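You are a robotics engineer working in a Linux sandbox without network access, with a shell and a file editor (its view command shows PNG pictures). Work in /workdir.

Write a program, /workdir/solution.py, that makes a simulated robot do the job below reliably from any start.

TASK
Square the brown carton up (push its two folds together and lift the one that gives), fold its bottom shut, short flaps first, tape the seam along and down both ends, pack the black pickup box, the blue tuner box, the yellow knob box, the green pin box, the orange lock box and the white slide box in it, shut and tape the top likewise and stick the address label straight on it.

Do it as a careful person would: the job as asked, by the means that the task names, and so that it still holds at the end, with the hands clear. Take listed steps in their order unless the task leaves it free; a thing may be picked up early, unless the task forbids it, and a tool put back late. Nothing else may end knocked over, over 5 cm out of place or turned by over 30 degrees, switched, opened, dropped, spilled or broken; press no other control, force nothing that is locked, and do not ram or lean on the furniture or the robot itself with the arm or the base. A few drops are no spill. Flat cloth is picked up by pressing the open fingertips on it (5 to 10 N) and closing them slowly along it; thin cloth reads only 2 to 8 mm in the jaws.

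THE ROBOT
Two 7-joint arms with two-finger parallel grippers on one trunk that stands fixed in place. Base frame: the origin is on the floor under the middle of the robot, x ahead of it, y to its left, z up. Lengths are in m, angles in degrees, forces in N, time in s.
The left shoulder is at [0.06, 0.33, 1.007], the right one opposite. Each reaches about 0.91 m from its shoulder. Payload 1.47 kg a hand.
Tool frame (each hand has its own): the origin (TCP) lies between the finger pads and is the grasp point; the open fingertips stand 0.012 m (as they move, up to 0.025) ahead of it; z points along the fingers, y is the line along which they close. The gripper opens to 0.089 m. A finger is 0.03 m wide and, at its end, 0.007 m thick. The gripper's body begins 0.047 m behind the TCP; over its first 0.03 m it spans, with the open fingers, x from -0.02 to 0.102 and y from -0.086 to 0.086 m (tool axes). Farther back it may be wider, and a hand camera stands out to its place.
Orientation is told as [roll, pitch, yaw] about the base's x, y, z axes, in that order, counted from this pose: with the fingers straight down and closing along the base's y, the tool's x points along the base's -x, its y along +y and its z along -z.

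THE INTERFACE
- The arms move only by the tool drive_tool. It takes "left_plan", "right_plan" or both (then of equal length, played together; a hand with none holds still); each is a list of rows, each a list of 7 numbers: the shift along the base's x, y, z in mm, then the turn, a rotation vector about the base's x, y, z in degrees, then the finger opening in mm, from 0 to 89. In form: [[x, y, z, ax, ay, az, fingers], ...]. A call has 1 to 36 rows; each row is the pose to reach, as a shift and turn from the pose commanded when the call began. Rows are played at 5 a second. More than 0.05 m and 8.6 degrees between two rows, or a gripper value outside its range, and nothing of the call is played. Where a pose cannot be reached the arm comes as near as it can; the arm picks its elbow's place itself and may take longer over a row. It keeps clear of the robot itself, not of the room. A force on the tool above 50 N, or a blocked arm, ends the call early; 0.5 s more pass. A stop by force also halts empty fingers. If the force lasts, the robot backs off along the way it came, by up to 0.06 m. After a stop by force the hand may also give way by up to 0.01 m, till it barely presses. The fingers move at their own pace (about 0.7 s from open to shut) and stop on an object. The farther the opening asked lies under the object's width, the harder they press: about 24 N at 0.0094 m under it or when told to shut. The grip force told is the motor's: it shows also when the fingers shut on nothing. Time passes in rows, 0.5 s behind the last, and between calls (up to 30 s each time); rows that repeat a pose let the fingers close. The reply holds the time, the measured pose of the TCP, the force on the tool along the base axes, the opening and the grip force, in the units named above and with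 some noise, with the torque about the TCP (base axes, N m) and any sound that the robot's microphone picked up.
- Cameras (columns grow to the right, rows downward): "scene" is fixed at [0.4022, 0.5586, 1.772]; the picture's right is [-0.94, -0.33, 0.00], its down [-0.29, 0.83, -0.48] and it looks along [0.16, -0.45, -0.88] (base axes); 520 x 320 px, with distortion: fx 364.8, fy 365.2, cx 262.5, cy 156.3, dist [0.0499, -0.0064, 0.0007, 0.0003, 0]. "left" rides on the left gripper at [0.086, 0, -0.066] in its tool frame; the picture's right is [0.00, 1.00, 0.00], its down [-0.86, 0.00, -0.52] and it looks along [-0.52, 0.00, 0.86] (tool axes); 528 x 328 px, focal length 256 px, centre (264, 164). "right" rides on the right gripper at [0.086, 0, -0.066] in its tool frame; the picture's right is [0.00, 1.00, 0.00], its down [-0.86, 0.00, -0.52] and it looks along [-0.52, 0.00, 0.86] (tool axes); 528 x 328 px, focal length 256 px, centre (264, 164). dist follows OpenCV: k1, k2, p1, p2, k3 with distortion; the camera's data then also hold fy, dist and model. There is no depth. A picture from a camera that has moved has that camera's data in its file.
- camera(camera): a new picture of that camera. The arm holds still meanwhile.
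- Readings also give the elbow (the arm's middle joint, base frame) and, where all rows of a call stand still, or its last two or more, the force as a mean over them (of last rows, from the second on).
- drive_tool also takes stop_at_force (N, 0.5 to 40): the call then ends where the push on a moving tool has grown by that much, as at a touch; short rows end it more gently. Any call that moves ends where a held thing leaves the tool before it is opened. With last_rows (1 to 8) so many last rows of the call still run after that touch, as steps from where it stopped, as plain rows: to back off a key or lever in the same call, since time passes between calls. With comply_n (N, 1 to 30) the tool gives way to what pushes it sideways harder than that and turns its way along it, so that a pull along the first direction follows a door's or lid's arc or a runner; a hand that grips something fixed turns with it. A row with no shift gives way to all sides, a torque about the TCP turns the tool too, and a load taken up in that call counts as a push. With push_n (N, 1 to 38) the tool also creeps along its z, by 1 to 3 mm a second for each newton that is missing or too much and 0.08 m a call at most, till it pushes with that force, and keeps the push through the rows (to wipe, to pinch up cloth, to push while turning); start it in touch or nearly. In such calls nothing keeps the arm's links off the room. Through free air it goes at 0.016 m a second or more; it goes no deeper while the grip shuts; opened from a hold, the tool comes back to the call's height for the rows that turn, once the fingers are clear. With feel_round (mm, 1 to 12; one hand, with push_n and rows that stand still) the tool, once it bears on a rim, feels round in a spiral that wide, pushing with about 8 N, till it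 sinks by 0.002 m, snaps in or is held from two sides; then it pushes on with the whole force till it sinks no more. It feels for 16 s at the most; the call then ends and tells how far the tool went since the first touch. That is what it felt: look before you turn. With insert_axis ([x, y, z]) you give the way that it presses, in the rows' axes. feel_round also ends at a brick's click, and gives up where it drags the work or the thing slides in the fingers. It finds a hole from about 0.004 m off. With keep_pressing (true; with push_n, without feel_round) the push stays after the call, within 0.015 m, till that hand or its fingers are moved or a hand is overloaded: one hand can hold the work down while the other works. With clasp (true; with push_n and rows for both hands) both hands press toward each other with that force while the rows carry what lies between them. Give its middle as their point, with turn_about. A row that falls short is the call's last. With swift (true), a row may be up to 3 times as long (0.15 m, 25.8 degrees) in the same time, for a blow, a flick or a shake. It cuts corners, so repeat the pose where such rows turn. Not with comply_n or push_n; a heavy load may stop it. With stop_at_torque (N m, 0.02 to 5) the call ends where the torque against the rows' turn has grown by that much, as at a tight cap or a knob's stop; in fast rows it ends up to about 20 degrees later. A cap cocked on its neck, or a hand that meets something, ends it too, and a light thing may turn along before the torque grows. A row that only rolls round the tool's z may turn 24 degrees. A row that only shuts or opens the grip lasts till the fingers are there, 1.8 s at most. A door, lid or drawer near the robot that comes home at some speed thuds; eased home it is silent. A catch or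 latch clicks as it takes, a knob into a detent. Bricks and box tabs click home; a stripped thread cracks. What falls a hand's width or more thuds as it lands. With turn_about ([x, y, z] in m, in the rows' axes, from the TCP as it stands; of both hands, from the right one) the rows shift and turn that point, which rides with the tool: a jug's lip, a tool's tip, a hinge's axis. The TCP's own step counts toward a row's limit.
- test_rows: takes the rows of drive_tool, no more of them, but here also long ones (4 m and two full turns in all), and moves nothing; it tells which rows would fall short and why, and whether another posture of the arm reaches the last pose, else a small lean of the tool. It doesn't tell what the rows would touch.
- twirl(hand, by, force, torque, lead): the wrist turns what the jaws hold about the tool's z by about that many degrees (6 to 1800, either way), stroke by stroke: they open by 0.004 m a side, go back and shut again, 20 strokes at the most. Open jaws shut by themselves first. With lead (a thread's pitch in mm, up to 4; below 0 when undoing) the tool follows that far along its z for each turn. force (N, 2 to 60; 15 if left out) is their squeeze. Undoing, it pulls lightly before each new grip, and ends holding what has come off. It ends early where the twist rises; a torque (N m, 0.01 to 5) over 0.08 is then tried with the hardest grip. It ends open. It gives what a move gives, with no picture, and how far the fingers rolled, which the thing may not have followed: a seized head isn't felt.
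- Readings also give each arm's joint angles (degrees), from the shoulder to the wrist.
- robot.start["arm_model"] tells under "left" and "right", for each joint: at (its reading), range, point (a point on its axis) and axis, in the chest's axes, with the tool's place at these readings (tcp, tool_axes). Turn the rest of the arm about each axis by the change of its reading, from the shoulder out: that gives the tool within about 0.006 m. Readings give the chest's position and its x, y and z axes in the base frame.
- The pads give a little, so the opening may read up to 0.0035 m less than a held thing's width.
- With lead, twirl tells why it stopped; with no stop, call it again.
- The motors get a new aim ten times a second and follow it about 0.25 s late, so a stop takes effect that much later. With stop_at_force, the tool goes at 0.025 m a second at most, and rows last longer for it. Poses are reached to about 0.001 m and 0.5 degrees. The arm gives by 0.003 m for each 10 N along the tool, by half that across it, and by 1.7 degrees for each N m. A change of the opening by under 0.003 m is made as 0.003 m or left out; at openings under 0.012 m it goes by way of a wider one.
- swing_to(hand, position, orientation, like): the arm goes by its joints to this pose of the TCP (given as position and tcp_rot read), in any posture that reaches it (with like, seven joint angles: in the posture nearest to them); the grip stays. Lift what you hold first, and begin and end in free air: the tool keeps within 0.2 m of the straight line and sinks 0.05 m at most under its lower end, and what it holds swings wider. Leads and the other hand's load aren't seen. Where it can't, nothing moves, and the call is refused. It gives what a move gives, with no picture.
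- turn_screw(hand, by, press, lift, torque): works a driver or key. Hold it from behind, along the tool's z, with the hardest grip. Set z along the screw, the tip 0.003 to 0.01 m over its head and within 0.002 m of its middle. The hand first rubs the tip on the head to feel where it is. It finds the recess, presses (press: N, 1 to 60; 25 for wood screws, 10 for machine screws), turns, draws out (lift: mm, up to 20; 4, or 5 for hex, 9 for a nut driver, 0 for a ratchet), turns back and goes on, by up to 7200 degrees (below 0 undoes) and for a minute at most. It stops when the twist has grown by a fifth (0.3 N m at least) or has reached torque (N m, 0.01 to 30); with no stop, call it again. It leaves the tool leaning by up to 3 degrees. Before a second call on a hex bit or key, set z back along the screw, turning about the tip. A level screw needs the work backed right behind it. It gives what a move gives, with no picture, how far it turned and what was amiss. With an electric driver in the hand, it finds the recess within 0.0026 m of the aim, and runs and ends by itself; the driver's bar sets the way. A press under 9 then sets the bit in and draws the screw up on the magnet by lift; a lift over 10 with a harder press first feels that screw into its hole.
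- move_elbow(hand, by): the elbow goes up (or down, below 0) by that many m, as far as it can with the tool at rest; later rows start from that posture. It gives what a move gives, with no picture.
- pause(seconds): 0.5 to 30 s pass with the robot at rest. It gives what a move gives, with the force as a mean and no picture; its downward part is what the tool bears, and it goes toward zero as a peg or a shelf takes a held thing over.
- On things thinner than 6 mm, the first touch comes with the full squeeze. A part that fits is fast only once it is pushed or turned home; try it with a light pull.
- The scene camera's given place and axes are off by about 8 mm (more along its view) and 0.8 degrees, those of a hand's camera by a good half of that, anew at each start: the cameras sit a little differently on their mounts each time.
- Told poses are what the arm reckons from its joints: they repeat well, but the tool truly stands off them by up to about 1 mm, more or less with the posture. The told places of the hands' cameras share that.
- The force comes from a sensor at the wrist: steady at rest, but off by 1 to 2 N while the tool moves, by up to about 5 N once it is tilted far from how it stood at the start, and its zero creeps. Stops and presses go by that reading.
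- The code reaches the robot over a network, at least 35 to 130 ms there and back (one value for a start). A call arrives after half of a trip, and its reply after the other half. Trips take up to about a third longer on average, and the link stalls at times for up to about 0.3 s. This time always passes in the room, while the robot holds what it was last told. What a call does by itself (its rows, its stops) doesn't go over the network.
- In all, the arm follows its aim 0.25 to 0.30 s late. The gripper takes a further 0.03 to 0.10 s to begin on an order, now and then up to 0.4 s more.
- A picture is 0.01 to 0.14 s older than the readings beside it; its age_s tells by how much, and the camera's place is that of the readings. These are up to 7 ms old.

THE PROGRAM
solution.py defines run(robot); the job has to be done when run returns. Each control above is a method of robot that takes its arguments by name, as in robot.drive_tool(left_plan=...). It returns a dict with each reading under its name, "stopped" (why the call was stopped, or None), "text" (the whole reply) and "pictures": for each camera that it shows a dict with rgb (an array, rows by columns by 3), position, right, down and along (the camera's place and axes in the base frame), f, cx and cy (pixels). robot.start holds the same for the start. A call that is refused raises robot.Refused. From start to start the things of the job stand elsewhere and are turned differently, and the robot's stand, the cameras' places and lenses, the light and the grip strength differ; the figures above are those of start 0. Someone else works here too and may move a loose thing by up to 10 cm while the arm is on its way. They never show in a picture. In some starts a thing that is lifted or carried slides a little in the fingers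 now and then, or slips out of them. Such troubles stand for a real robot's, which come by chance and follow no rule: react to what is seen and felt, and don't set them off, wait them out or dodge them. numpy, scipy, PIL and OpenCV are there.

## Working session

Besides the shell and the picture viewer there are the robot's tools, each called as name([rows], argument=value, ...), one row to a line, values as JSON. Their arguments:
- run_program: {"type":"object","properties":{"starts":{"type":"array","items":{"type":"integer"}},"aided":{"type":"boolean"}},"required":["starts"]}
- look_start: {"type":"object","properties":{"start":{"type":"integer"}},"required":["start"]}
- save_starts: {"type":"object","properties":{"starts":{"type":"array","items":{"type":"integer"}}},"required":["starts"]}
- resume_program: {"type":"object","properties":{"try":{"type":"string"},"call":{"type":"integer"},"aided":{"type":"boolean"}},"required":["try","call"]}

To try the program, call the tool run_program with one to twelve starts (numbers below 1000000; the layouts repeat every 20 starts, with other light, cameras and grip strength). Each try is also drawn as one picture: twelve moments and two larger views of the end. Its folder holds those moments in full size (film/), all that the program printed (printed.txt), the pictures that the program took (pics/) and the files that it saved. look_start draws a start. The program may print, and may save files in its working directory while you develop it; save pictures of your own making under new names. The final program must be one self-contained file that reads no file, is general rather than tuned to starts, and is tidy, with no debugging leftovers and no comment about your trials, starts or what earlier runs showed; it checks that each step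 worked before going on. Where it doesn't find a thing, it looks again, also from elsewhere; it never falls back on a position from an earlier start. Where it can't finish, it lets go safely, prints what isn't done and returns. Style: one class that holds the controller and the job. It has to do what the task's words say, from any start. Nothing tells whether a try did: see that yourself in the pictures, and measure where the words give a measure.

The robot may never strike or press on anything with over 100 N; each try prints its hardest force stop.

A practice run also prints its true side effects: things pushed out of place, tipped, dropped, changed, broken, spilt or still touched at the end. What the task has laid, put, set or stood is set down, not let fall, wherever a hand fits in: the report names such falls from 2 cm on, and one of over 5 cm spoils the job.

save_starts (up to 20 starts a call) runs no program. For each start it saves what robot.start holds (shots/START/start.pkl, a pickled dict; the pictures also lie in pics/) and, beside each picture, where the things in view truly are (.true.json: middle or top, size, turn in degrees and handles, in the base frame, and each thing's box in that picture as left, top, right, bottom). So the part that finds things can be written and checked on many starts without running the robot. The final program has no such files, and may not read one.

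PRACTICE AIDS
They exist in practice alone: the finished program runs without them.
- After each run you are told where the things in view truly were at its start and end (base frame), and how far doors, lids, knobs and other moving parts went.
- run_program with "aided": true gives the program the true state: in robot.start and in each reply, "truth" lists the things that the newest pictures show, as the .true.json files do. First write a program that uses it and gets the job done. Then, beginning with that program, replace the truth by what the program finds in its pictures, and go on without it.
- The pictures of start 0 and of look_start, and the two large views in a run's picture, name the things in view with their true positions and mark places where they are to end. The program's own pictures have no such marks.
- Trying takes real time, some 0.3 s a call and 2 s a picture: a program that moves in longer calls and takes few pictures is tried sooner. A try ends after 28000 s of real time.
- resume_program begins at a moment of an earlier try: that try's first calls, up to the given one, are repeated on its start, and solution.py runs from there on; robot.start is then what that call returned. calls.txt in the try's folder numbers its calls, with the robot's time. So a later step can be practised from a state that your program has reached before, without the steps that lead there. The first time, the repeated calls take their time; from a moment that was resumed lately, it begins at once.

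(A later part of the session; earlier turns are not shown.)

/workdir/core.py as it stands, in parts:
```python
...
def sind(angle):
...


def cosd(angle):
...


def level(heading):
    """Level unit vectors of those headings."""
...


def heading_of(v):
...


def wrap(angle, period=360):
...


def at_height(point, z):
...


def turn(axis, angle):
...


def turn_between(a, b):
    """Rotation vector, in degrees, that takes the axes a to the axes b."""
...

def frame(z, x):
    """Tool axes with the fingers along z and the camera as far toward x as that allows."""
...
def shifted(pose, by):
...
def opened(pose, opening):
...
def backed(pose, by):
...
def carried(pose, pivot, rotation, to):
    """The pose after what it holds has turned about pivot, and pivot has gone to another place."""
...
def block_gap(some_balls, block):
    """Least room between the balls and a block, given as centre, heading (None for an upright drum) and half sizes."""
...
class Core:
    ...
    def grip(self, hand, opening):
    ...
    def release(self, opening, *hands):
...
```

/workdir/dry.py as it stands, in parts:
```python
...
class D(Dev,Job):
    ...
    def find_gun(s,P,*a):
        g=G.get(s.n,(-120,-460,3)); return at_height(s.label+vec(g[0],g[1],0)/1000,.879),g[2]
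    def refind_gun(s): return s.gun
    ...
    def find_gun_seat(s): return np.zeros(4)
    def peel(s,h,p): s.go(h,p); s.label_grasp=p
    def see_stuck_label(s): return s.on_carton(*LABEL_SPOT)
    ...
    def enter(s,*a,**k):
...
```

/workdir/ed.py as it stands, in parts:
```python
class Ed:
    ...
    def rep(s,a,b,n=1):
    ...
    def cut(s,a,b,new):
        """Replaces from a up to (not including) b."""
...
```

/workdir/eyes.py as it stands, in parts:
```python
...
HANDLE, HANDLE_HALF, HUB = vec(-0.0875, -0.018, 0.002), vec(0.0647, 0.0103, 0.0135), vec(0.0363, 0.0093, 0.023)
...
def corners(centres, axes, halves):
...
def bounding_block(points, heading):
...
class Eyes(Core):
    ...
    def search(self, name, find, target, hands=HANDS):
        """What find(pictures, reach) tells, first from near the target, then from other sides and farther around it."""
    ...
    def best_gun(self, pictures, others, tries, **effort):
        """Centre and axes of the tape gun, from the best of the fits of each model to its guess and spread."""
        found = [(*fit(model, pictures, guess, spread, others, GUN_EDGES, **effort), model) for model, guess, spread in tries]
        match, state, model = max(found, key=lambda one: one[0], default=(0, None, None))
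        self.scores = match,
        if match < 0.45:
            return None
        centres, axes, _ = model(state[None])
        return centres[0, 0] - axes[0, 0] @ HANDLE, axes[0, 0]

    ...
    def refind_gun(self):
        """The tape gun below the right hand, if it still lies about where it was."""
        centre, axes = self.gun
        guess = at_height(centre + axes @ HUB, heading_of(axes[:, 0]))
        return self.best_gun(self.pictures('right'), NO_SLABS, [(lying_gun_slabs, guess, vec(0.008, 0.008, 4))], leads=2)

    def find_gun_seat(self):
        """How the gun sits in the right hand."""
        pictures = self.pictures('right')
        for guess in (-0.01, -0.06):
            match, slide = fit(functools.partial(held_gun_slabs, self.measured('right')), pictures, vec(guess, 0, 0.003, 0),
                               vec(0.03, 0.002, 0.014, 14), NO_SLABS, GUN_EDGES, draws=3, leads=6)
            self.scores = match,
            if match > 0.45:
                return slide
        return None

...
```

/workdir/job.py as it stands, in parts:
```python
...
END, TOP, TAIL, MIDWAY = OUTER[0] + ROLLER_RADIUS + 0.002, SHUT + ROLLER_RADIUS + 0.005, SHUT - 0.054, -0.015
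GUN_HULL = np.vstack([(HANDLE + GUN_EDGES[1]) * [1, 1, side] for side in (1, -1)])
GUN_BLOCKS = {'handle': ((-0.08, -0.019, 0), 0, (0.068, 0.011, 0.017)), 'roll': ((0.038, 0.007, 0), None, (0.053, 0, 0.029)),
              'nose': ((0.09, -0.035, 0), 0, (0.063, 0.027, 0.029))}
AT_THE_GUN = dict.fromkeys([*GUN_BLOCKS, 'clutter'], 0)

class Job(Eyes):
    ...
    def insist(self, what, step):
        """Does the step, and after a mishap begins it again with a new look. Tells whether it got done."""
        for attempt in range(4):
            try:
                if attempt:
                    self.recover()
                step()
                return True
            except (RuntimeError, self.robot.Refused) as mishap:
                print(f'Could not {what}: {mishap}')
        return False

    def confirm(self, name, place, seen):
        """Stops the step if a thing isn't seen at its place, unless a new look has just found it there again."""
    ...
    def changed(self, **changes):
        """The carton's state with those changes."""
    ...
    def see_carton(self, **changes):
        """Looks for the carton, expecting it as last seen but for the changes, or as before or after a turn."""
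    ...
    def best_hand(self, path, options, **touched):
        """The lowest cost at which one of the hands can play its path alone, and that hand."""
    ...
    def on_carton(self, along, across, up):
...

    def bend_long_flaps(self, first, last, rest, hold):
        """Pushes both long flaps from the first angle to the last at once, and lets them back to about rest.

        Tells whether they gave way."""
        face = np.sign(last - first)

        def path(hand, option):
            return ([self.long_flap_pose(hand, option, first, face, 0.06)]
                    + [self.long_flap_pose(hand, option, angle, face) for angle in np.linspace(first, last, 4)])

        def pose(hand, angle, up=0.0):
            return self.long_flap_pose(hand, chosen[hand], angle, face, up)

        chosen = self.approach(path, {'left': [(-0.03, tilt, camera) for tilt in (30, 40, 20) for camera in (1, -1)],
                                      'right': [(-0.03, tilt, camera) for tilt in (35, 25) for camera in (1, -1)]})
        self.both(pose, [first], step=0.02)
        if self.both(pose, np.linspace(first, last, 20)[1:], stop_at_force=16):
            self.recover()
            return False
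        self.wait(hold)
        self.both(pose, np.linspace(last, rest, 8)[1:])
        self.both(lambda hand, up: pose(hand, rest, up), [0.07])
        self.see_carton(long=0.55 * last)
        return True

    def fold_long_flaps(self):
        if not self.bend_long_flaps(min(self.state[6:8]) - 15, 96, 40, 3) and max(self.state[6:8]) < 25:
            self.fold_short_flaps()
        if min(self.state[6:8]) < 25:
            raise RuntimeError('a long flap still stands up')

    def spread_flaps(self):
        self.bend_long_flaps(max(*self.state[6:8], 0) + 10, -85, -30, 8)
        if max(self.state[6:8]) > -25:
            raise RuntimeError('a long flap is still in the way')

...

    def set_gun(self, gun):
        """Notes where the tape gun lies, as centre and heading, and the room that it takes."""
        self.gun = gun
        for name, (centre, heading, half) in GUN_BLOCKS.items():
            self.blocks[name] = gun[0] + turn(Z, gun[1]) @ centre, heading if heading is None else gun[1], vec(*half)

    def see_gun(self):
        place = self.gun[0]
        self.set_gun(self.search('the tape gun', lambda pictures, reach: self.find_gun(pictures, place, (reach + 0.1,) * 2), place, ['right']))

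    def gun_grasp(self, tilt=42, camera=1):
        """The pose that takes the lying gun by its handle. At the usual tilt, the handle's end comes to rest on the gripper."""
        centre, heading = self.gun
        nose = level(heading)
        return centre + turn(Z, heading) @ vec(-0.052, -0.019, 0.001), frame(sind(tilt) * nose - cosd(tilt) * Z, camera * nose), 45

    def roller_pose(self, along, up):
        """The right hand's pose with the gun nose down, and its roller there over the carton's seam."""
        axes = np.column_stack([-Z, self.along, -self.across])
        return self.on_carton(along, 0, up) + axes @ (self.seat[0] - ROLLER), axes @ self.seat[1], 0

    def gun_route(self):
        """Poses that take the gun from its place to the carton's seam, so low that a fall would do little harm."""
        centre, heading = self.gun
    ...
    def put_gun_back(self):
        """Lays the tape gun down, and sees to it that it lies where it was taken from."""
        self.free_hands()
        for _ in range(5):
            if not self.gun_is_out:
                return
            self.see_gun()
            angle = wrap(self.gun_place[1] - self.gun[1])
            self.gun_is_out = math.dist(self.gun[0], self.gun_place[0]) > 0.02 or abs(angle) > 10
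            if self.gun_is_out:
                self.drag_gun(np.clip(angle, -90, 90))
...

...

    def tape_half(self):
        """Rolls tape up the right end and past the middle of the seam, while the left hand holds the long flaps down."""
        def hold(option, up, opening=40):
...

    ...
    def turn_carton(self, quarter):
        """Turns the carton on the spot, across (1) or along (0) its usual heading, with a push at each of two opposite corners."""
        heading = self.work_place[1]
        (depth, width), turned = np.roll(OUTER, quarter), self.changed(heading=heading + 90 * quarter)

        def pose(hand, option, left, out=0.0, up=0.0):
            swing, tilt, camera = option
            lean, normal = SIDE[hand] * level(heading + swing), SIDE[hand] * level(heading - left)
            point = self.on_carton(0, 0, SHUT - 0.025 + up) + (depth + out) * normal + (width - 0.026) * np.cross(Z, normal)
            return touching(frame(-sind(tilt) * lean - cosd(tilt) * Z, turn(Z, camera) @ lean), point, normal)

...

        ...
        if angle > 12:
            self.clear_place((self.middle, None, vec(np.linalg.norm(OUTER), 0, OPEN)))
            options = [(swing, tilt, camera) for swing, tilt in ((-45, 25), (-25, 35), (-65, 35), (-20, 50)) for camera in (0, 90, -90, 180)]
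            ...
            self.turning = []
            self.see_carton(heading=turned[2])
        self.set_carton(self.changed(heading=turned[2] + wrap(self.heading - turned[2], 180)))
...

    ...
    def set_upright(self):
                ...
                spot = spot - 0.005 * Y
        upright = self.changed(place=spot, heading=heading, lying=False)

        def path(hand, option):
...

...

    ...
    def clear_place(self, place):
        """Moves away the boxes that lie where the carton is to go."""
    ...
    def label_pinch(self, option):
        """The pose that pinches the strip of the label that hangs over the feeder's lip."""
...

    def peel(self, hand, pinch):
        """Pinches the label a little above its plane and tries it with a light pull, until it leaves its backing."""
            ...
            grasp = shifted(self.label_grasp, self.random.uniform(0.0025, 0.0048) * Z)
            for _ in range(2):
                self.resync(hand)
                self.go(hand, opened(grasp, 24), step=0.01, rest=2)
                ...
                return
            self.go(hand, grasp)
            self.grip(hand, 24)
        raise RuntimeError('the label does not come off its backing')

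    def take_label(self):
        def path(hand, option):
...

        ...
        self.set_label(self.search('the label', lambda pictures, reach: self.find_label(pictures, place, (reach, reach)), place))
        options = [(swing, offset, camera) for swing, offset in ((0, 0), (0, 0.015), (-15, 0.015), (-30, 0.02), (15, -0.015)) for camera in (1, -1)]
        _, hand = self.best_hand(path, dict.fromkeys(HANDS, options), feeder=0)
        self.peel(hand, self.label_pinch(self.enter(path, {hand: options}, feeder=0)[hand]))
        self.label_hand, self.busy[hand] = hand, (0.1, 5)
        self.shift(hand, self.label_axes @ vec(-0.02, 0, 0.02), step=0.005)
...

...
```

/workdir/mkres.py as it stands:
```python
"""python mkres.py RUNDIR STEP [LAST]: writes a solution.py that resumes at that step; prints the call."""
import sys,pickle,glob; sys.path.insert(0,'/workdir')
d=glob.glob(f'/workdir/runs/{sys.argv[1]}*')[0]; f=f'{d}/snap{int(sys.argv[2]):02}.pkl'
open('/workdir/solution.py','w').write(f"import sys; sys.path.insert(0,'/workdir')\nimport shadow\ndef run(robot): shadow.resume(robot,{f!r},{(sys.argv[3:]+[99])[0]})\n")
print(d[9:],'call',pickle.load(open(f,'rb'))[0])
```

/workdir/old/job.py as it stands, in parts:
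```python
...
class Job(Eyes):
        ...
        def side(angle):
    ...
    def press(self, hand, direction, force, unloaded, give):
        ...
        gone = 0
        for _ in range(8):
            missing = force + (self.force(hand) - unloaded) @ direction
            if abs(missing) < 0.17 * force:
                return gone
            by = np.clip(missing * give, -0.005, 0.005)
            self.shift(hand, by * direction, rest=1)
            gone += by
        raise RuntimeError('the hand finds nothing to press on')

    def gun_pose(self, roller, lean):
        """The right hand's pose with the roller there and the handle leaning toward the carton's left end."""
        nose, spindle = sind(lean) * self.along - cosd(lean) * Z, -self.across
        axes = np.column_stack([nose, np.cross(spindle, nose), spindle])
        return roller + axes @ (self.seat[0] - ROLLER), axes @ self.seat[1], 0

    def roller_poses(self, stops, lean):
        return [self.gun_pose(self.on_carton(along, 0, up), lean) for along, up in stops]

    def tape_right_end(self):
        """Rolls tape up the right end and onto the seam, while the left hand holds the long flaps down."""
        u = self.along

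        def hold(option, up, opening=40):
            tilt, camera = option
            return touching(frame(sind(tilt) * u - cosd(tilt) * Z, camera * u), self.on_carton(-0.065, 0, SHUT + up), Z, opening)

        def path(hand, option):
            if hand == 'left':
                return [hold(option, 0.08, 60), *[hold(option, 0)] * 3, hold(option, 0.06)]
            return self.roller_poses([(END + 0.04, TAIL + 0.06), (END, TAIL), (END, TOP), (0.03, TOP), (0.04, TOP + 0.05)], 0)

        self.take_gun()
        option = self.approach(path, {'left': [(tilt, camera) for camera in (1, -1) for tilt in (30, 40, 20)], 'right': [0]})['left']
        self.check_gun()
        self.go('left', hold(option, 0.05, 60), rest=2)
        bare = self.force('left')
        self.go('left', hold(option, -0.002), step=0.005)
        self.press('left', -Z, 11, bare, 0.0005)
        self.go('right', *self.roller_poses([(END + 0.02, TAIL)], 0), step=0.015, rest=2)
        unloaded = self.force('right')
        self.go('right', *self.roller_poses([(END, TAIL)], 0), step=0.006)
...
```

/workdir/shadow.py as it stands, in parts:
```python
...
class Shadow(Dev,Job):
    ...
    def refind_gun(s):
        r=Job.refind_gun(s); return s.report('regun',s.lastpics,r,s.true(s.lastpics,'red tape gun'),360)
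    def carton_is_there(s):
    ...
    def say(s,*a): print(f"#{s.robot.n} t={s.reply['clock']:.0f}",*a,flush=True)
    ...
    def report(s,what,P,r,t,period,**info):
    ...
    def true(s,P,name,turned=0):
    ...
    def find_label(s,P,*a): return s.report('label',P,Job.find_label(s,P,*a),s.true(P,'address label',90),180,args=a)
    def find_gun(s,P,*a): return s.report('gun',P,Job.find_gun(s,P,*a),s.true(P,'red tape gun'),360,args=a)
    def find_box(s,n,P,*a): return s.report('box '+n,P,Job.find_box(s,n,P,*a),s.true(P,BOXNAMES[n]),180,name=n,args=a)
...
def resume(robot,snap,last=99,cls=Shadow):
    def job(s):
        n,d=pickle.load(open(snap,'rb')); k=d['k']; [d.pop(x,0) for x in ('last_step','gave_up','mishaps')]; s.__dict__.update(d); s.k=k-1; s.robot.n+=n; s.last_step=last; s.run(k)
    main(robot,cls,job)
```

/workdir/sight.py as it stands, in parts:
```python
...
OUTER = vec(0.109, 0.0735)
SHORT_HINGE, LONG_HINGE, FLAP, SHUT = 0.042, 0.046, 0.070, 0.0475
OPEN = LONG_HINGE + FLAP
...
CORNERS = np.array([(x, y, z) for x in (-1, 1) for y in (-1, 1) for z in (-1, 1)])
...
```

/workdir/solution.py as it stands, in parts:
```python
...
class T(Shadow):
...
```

```bash
cd /workdir && cat ed.py && cat > /tmp/e1.py <<'EOF'
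from ed import Ed
with Ed('job.py') as e:
    e.cut("GUN_BLOCKS = {", "AT_THE_GUN =", """GUN_BLOCKS = {'handle': ((-0.08, -0.019, 0), (0.068, 0.011, 0.017)), 'roll': ((0.038, 0.007, 0), (0.053, 0.053, 0.029)),
              'nose': ((0.09, -0.035, 0), (0.063, 0.027, 0.029))}
""")
    e.cut("    def set_gun(self, gun):", "    def roller_pose(", '''    def set_gun(self, gun):
        """Notes where the tape gun is, as centre and axes, and the room that it takes."""
        self.gun = centre, axes = gun
        for name, (middle, half) in GUN_BLOCKS.items():
            middle, heading, half = bounding_block(centre + (middle + CORNERS * half) @ axes.T, heading_of(axes[:, 0]))
            self.blocks[name] = middle, None if name == 'roll' else heading, half

    def see_gun(self):
        def find(pictures, reach):
            seen.extend(pictures)
            return self.find_gun(pictures, place, (reach + 0.1,) * 2) or (self.find_fallen_gun(seen, place) if len(seen) > 4 else None)

        place, seen = self.gun[0], []
        self.set_gun(self.search('the tape gun', find, place, ['right']))

    def gun_grasp(self, tilt=42, camera=1):
        """The pose that takes the gun by its handle from above. At the usual tilt, the handle's end comes to rest on the gripper."""
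        centre, axes = self.gun
        nose, up = axes[:, 0], max([*axes.T[1:], *-axes.T[1:]], key=lambda side: side[2])
        tcp = centre + axes @ vec(-0.052, -0.019, 0.001)
        return at_height(tcp, max(tcp[2], TABLE + 0.028)), frame(sind(tilt) * nose - cosd(tilt) * up, camera * nose), 50

''')
    e.rep("""        centre, heading = self.gun
        lying, upright = (centre + turn(Z, heading) @ self.seat[0], turn(Z, heading) @ self.seat[1], 0), self.roller_pose(END + 0.02, TAIL)
""", """        centre, axes = self.gun
        lying, upright = (centre + axes @ self.seat[0], axes @ self.seat[1], 0), self.roller_pose(END + 0.02, TAIL)
""")
    e.cut("        for _ in range(5):\n            if not self.gun_is_out:", "    def tape_half(self):", '''        for _ in range(8):
            if not self.gun_is_out:
                return
            self.see_gun()
            self.gun_is_out = (math.dist(self.gun[0], self.gun_place[0]) > 0.02
                               or np.linalg.norm(turn_between(self.gun[1], self.gun_place[1])) > 10)
            if self.gun_is_out:
                self.drag_gun()
        raise RuntimeError('the tape gun is not at its place')

    def drag_gun(self):
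        """Draws the tape gun over the table until its roll is at its place, and turns it about the roll.

        From its back it is rolled onto its rim, and from there past the point where it tips onto its plate."""
        (centre, axes), hub = self.gun, HUB * [1, 1, 0]
        heading, pitch, roll = Rotation.from_matrix(axes).as_euler('ZYX', degrees=True)
        start, end = (gun[0] + gun[1] @ hub for gun in (self.gun, self.gun_place))
        rolling = wrap((0 if abs(roll) < 45 else math.copysign(35, roll) if abs(roll) < 135 else -100) - roll)
        angle = np.clip(wrap(heading_of(self.gun_place[1][:, 0]) - heading), -90, 90)

        def gun(swing, share):
            turned = Rotation.from_euler('ZYX', vec(heading, pitch, roll) + share * vec(swing, -pitch, rolling), degrees=True).as_matrix()
            return at_height(start + share * (end - start) - turned @ hub, TABLE + 0.002 - (GUN_HULL @ turned[2]).min()), turned

        def room(swing):
            hull = np.vstack([place + GUN_HULL @ turned.T for place, turned in (gun(swing, 0.5), gun(swing, 1))])
            return block_gap(np.pad(hull, ((0, 0), (0, 1))), self.blocks['carton'])

        def path(hand, option):
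            grasp = self.gun_grasp(*option[1:])
            return [backed(grasp, 0.08), grasp] + [carried(opened(grasp, 0), centre, turned @ axes.T, place)
                                                   for place, turned in (gun(option[0], share) for share in np.linspace(0, 1, 5))]

        swings = [angle] if abs(roll) < 45 else sorted(range(-90, 91, 45), key=lambda swing: abs(swing - angle))
        options = [(swing, tilt, camera) for swing in [swing for swing in swings if room(swing) > 0] or swings
                   for tilt in (20, 0, 35, -15) for camera in (1, -1)]
        option = self.enter(path, {'right': options}, **{**AT_THE_GUN, 'roll': 2})['right']
        poses = path('right', option)
        self.go('right', poses[1], step=0.015, stop_at_force=12)
        self.hold('right', 0, 18, 31, 'the handle')
        self.go('right', *poses[2:], step=0.015, angle=5)
        self.set_gun(gun(option[0], 1))
        self.release(42, 'right')
        self.go('right', backed(self.aim['right'], 0.08), step=0.01, loose=True)

''')
    # spreading
    e.rep("def bend_long_flaps(self, first, last, rest, hold):", "def bend_long_flaps(self, first, last, rest, hold, tilts):")
    e.rep("for tilt in (30, 40, 20) for camera in (1, -1)],\n                                      'right'", "for tilt in tilts for camera in (1, -1)],\n                                      'right'")
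    e.rep("96, 40, 3) and", "96, 40, 3, (30, 40, 20)) and")
    e.rep("-85, -30, 8)", "-85, -30, 8, (28, 20))")
    # turning
    e.rep('''        """Turns the carton on the spot, across (1) or along (0) its usual heading, with a push at each of two opposite corners."""
        heading = self.work_place[1]
        (depth, width), turned = np.roll(OUTER, quarter), self.changed(heading=heading + 90 * quarter)

        def pose(hand, option, left, out=0.0, up=0.0):
            swing, tilt, camera = option
            lean, normal = SIDE[hand] * level(heading + swing), SIDE[hand] * level(heading - left)
            point = self.on_carton(0, 0, SHUT - 0.025 + up) + (depth + out) * normal + (width - 0.026) * np.cross(Z, normal)
''', '''        """Turns the carton across (1) or along (0) its usual heading, with a push at each of two opposite corners.

        The fingertips roll along the walls meanwhile, and bring the carton back toward the work place."""
        (spot, heading), (depth, width) = self.work_place, np.roll(OUTER, quarter)
        drift = at_height(spot - self.middle, 0)
        drift /= max(1, np.linalg.norm(drift) / 0.03)
        turned = self.changed(place=self.middle + drift, heading=heading + 90 * quarter)

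        def pose(hand, option, left, out=-0.002, up=0.0):
            swing, tilt, camera = option
            lean, normal = SIDE[hand] * level(heading + swing), SIDE[hand] * level(heading - left)
            lever = width - 0.028 - 0.012 * math.radians(angle - left)
            point = self.on_carton(0, 0, SHUT - 0.025 + up) + (1 - left / angle) * drift + (depth + out) * normal + lever * np.cross(Z, normal)
''')
    e.rep("self.clear_place((self.middle, None, vec(np.linalg.norm(OUTER), 0, OPEN)))", "self.clear_place((self.middle + drift / 2, None, vec(np.linalg.norm(OUTER), 0, OPEN)))")
    e.rep("self.see_carton(heading=turned[2])", "self.see_carton(place=turned, heading=turned[2])")
    e.rep("        upright = self.changed(place=spot, heading=heading, lying=False)\n", "        self.work_place, upright = (spot, heading), self.changed(place=spot, heading=heading, lying=False)\n")
    # label
    e.cut("    def peel(self, hand, pinch):", "            for _ in range(2):\n                self.resync", '''    def peel(self, hand, option):
        """Pinches the label here and there a little above its plane, with a light pull each time. Tells whether it has left its backing."""
        ahead = self.label_axes[:, 0]
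        for _ in range(14):
            pinch = self.label_pinch(option + self.random.uniform(-1, 1, 3) * (5, 0.005, 0))
            self.label_grasp = shifted(pinch, self.random.uniform(-0.001, 0.002) * ahead)
            grasp = shifted(self.label_grasp, self.random.uniform(0.0025, 0.005) * Z)
''')
    e.rep("""                return
            self.go(hand, grasp)
            self.grip(hand, 24)
        raise RuntimeError('the label does not come off its backing')
""", """                return True
            self.go(hand, grasp)
            self.grip(hand, 24)
        self.go(hand, backed(self.aim[hand], 0.05))
        return False
""")
    e.cut("        options = [(swing, offset, camera) for swing, offset in ((0, 0)", "        self.label_hand, self.busy[hand] =", '''        corners_first = [(-15, 0.012), (15, -0.012), (0, 0), (-28, 0.018), (28, -0.018)]
        for _ in range(3):
            options = [(*way, camera) for way in corners_first for camera in (1, -1)]
            _, hand = self.best_hand(path, dict.fromkeys(HANDS, options), feeder=0)
            option = self.enter(path, {hand: options}, feeder=0)[hand]
            if self.peel(hand, option):
                break
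            corners_first.remove(option[:2])
        else:
            raise RuntimeError('the label does not come off its backing')
''')
with Ed('eyes.py') as e:
    e.rep("if match < 0.45:", "if match < 0.4:")
    e.rep("if match > 0.45:", "if match > 0.4:")
with Ed('shadow.py') as e:
    e.rep("r=Job.refind_gun(s); return s.report('regun',s.lastpics,r,s.true(s.lastpics,'red tape gun'),360)", "r=Job.refind_gun(s); return s.gun_report('regun',s.lastpics,r)")
    e.rep("def find_gun(s,P,*a): return s.report('gun',P,Job.find_gun(s,P,*a),s.true(P,'red tape gun'),360,args=a)",
"""def gun_report(s,what,P,r,**k): s.report(what,P,r and (r[0],heading_of(r[1][:,0])),s.true(P,'red tape gun'),360,**k); return r
    def find_gun(s,P,*a): return s.gun_report('gun',P,Job.find_gun(s,P,*a),args=a)
    def find_fallen_gun(s,P,*a):
        r=s.gun_report('fallen',P,Job.find_fallen_gun(s,P,*a),args=a); r and s.say('ZYX',Rotation.from_matrix(r[1]).as_euler('ZYX',degrees=True).round()); return r""")
    e.rep("s.k=k-1; s.robot.n+=n;", "s.k=k-1; s.robot.n+=n; [setattr(s,g,(v[0],turn(Z,v[1]))) for g in ('gun','gun_place') for v in [getattr(s,g)] if v and np.ndim(v[1])==0];")
with Ed('dry.py') as e:
    e.rep(",.879),g[2]", ",.879),turn(Z,g[2])")
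    e.rep("def peel(s,h,p): s.go(h,p); s.label_grasp=p", "def peel(s,h,o): p=s.label_pinch(o); s.go(h,p); s.label_grasp=p; s.costs.append((f'{h[0]}{o[0]}',5)); return True")
EOF
PYTHONPATH=. python /tmp/e1.py && sed -i 's/corners_first/ways/g' job.py && time OMP_NUM_THREADS=1 python dry.py; grep -a "label at" runs/093*/log.txt
```

```text
class Ed:
    def __init__(s,f): s.f=f; s.s=open(f).read()
    def rep(s,a,b,n=1):
        assert s.s.count(a)==n or (n==0 and a in s.s),(a,s.s.count(a))
        s.s=s.s.replace(a,b)
    def cut(s,a,b,new):
        """Replaces from a up to (not including) b."""
        assert s.s.count(a)==1,(a,s.s.count(a)); i=s.s.index(a); j=s.s.index(b,i+1) if b else len(s.s); s.s=s.s[:i]+new+s.s[j:]
    def __enter__(s): return s
    def __exit__(s,t,*a):
        if t is None: open(s.f,'w').write(s.s)
 0 car21=6 l-129=5
 1 l-130=5
 2 l-128=5
 3 l-130=5
 4 l-126=5
 5 l-131=5
 6 car15=5 l-130=5
 7 car17=6 l-127=5
 8 l-131=5 !!
 9 l-129=5
10 l-125=5
11 r-128=5
12 r-129=5
13 l-126=5
14 l-126=5
15 l-127=5
16 l-129=5
17 l-126=5
18 l-128=5
19 car17=6 l-126=5
runs/093_start44/log.txt:   label at [ -3. -26.   0.] -0.4355253285592795
runs/093_start44/log.txt:   label at [ -1. -26.   0.] -0.22251132799148365
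runs/093_start45/log.txt:   label at [ -0. -29.   0.] -1.0506800191031829
runs/093_start45/log.txt:   label at [  0. -29.   0.] -1.5191569971762817
runs/093_start50/log.txt:   label at [  0. -31.   0.] -0.8192149839486547
runs/093_start50/log.txt:   label at [  0. -30.   0.] -0.8528424323379653
runs/093_start53/log.txt:   label at [  4. -27.   0.] 1.2022707677133297
runs/093_start53/log.txt:   label at [  4. -27.   0.] 1.1615996630533374
real	2m33.858s
user	5m2.226s
sys	0m0.595s
```

```bash
cd /workdir && OMP_NUM_THREADS=1 python dry.py 8 | grep -B3 -A3 '!!' | cut -c1-250; python mkres.py 093_start44 25 26
```

```text
 8 l-131=5 !!
8    room 1 1.7 [-20. -20.] -0.004
   !! right short 8 mm, joint room 41 [('go', 340), ('take_gun', 508), ('tape_half', 594)] [  92.   20. -108.  105.   59.   57.  115.]
   flaps push [0. 0. 0.]
   !! right short 8 mm, joint room 41 [('go', 340), ('take_gun', 508), ('tape_half', 594)] [  92.   20. -108.  105.   59.   57.  115.]
   flaps push [0. 0. 0.]
   blue: direct 115.2, relay 1.1 right
   yellow: direct 58.2, relay 1.0 right
runs/093_start44 call 818
```

resume_program(try="093_start44", call=818, aided=true)

```text
start 44: the program ran to its end; ended at 1361 s after 19 calls; force stops 0; side effects: none; picture: runs/095_start44/film.png
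truly, at the start (base frame, m): brown carton middle [0.415, -0.218, 0.852], turned -70.0 degrees; black pickup box middle [0.377, 0.11, 0.866], turned 156.0 degrees; brown carton inside top [0.378, -0.232, 0.923], turned -70.0 degrees; blue tuner box middle [0.533, -0.01, 0.865], turned 62.0 degrees; yellow knob box middle [0.433, 0.01, 0.863], turned -52.0 degrees; green pin box middle [0.353, -0.003, 0.861], turned 13.0 degrees; orange lock box middle [0.408, 0.211, 0.863], turned -30.0 degrees; white slide box middle [0.505, 0.215, 0.865], turned 128.0 degrees; address label middle [0.62, -0.111, 0.932], turned -90.0 degrees; brown carton left bottom flap middle [0.33, -0.212, 0.858], turned to 0.0 degrees (shut 90.0, open 0.0); brown carton front bottom flap middle [0.338, -0.247, 0.852], turned to 0.0 degrees (shut 90.0, open 0.0); brown carton left wall middle [0.403, -0.185, 0.858], turned to 2.0 degrees (shut 90.0, open 0.0); brown carton back bottom flap middle [0.387, -0.378, 0.861], turned to 0.0 degrees (shut 90.0, open 0.0); brown carton back wall middle [0.463, -0.35, 0.861], turned to 178.0 degrees (shut 90.0, open 0.0); brown carton left top flap middle [0.475, -0.159, 0.858], turned to 0.0 degrees (shut 90.0, open 0.0); brown carton front top flap middle [0.491, -0.19, 0.852], turned to 0.0 degrees (shut 90.0, open 0.0)
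truly, at the end (base frame, m): brown carton middle [0.531, -0.242, 0.897], turned -75.0 degrees; address label middle [0.62, -0.111, 0.932], turned -90.0 degrees; brown carton left top flap middle [0.444, -0.193, 0.939], turned to 89.9 degrees (shut 90.0, open 0.0); brown carton left wall middle [0.434, -0.159, 0.897], turned to 88.7 degrees (shut 90.0, open 0.0); brown carton front top flap middle [0.496, -0.251, 0.943], turned to 90.2 degrees (shut 90.0, open 0.0); brown carton back top flap middle [0.427, -0.273, 0.943], turned to 90.1 degrees (shut 90.0, open 0.0); brown carton right top flap middle [0.48, -0.331, 0.939], turned to 89.9 degrees (shut 90.0, open 0.0); brown carton back wall middle [0.393, -0.282, 0.897], turned to 91.3 degrees (shut 90.0, open 0.0); brown carton right wall middle [0.49, -0.365, 0.897], turned to 88.7 degrees (shut 90.0, open 0.0); label feeder middle [0.673, -0.111, 0.893], turned -90.0 degrees; red tape gun middle [0.494, -0.584, 0.879], turned 3.0 degrees; carton leaflet middle [0.781, 0.128, 0.963], turned -90.0 degrees
truly, parts that move: brown carton left bottom flap turns from 90 (shut) to 0 (open) degrees: 0 at the start, 0 to 0 on the way, 0 at the end; brown carton front bottom flap turns from 90 (shut) to 0 (open) degrees: 0 at the start, 0 to 0 on the way, 0 at the end; brown carton left wall turns from 90 (shut) to 0 (open) degrees: 2 at the start, 2 to 88.8 on the way, 88.7 at the end; brown carton back bottom flap turns from 90 (shut) to 0 (open) degrees: 0 at the start, 0 to 0 on the way, 0 at the end; brown carton back wall turns from 90 (shut) to 0 (open) degrees: 178 at the start, 91.2 to 178 on the way, 91.3 at the end; brown carton left top flap turns from 90 (shut) to 0 (open) degrees: 0 at the start, 0 to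 89.9 on the way, 89.9 at the end; brown carton front top flap turns from 90 (shut) to 0 (open) degrees: 0 at the start, 0 to 90.3 on the way, 90.2 at the end; brown carton back top flap turns from 90 (shut) to 0 (open) degrees: 90.2 at the start, 90.1 to 90.2 on the way, 90.1 at the end
paused mishaps 0 call 837 t=1360 real 23 cpu 3
```

```bash
cd /workdir && cut -c1-200 runs/095_start44/log.txt; grep -a -B12 -A8 "STEP 25" runs/093_start44/log.txt | cut -c1-160 | grep -a "carton\|STEP"; sed -n 1,200p fake.py | head -50
```

```text
#818 t=1329 STEP 25 give the carton a quarter turn
   turn_carton: [(-25, 35, 90), (-25, 35, 180)] cost 1.4 L 0.7 R 0.7 gap 205
#825 t=1335  d74 there True [ 0.43  0.43 -0.4   0.45 -0.24  0.01] true off [-2 -2 -1  0  0  0  0  0]
   look: [(25, 50, 90), (25, 65, -90)] cost 1.0 L 0.4 R 0.6 gap 260
#837 t=1360  d75 carton [0.49 1.  ] [ 463 -261  -75   91   90   90   90   90    0    1] err [1 1 0 0 0 0 0 0] 
#837 t=1360 STEP 26 tape the top from the other end
#837 t=1360 paused
#798 t=1293  d71 carton [0.55 1.  ] [ 460 -296  -72   91   90   90   90   90    0    1] err [1 2 0 0 0 0 0 0] 
#798 t=1293 STEP 24 give the carton a quarter turn
   turn_carton: [(-25, 35, 90), (-45, 25, 180)] cost 1.1 L 0.6 R 0.5 gap 171
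#818 t=1329  d73 carton [0.52 1.  ] [ 460 -295   17   91   90   90   90   90    0    1] err [2 2 1 0 0 0 0 0] 
#818 t=1329 STEP 25 give the carton a quarter turn
   turn_carton: [(-25, 35, 90), (-25, 35, 180)] cost 1.4 L 0.7 R 0.7 gap 211
#839 t=1365  d75 carton [ 0.5  14.    0.13  0.5 ] [ 533 -266 -109   94   90   90   90   90    0    1] err [2 4 0 2 0 0 0 0] 
Could not give the carton a quarter turn: the carton has not turned
#846 t=1376  d76 carton [0.49 1.  ] [ 532 -268 -109   91   90   90   90   90    0    1] err [1 2 0 0 0 0 0 0] 
"""Kinematic stand-in for the robot (offline dry runs)."""
from core import *
class Refused(Exception): pass
class Fake:
    Refused=Refused
    def __init__(s,q=None):
        s.q={'left':vec(50.6,-26.7,-15.4,104.8,-7,101,-144.7),'right':vec(49.6,-17.3,-11.8,113.2,-3.5,83.7,-141.2)}
        if q: s.q={h:vec(*q[h]) for h in q}
        s.g={h:88.7 for h in HANDS}; s.calls=0; s.start=s.out(); s.log=[]
    def out(s):
        r={'stopped':None,'text':'','clock':0}; s.calls+=1
        for h in HANDS:
            _,_,p,R=chain(h,s.q[h][None])
            r.update({h+'_position':p[0].tolist(),h+'_tcp_rot':Rotation.from_matrix(R[0]@DOWN).as_euler('xyz',degrees=True).tolist(),h+'_grip_width':s.g[h]/1000,h+'_ft_force':[0,0,0],h+'_torque':[0,0,0],h+'_grip_force':0,h+'_joint angles':s.q[h].tolist()})
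        return r
    def pause(s,seconds): return s.out()
    def swing_to(s,hand,position,orientation,like): s.q[hand]=vec(*like); return s.out()
    def drive_tool(s,**k):
        for h in HANDS:
            if h+'_plan' not in k: continue
            _,_,p,R=chain(h,s.q[h][None]); rows=np.array(k[h+'_plan'])
            run,short=follow(h,s.q[h][None],[(p[0],R[0],0)]+[(p[0]+r[:3]/1000,Rotation.from_rotvec(np.radians(r[3:6])).as_matrix()@R[0],r[6]) for r in rows])
            if short[0]>0.002 or joint_room(run[:,0]).min()<2: print(f'   !! {h} short {1000*short[0]:.0f} mm, joint room {joint_room(run[:,0]).min():.0f}',[(f.function,f.lineno) for f in __import__('inspect').stack(0)[3:6]],run[-1,0].round())
            s.q[h]=run[-1,0]; s.g[h]=rows[-1,6]
        return s.out()
```

```bash
cd /workdir && cp full_shadow.py solution.py && cat solution.py && mkdir -p old/c9 && cp core.py sight.py eyes.py job.py shadow.py dry.py old/c9/
```

```text
import sys; sys.path.insert(0,'/workdir')
import shadow
def run(robot): shadow.main(robot)
```

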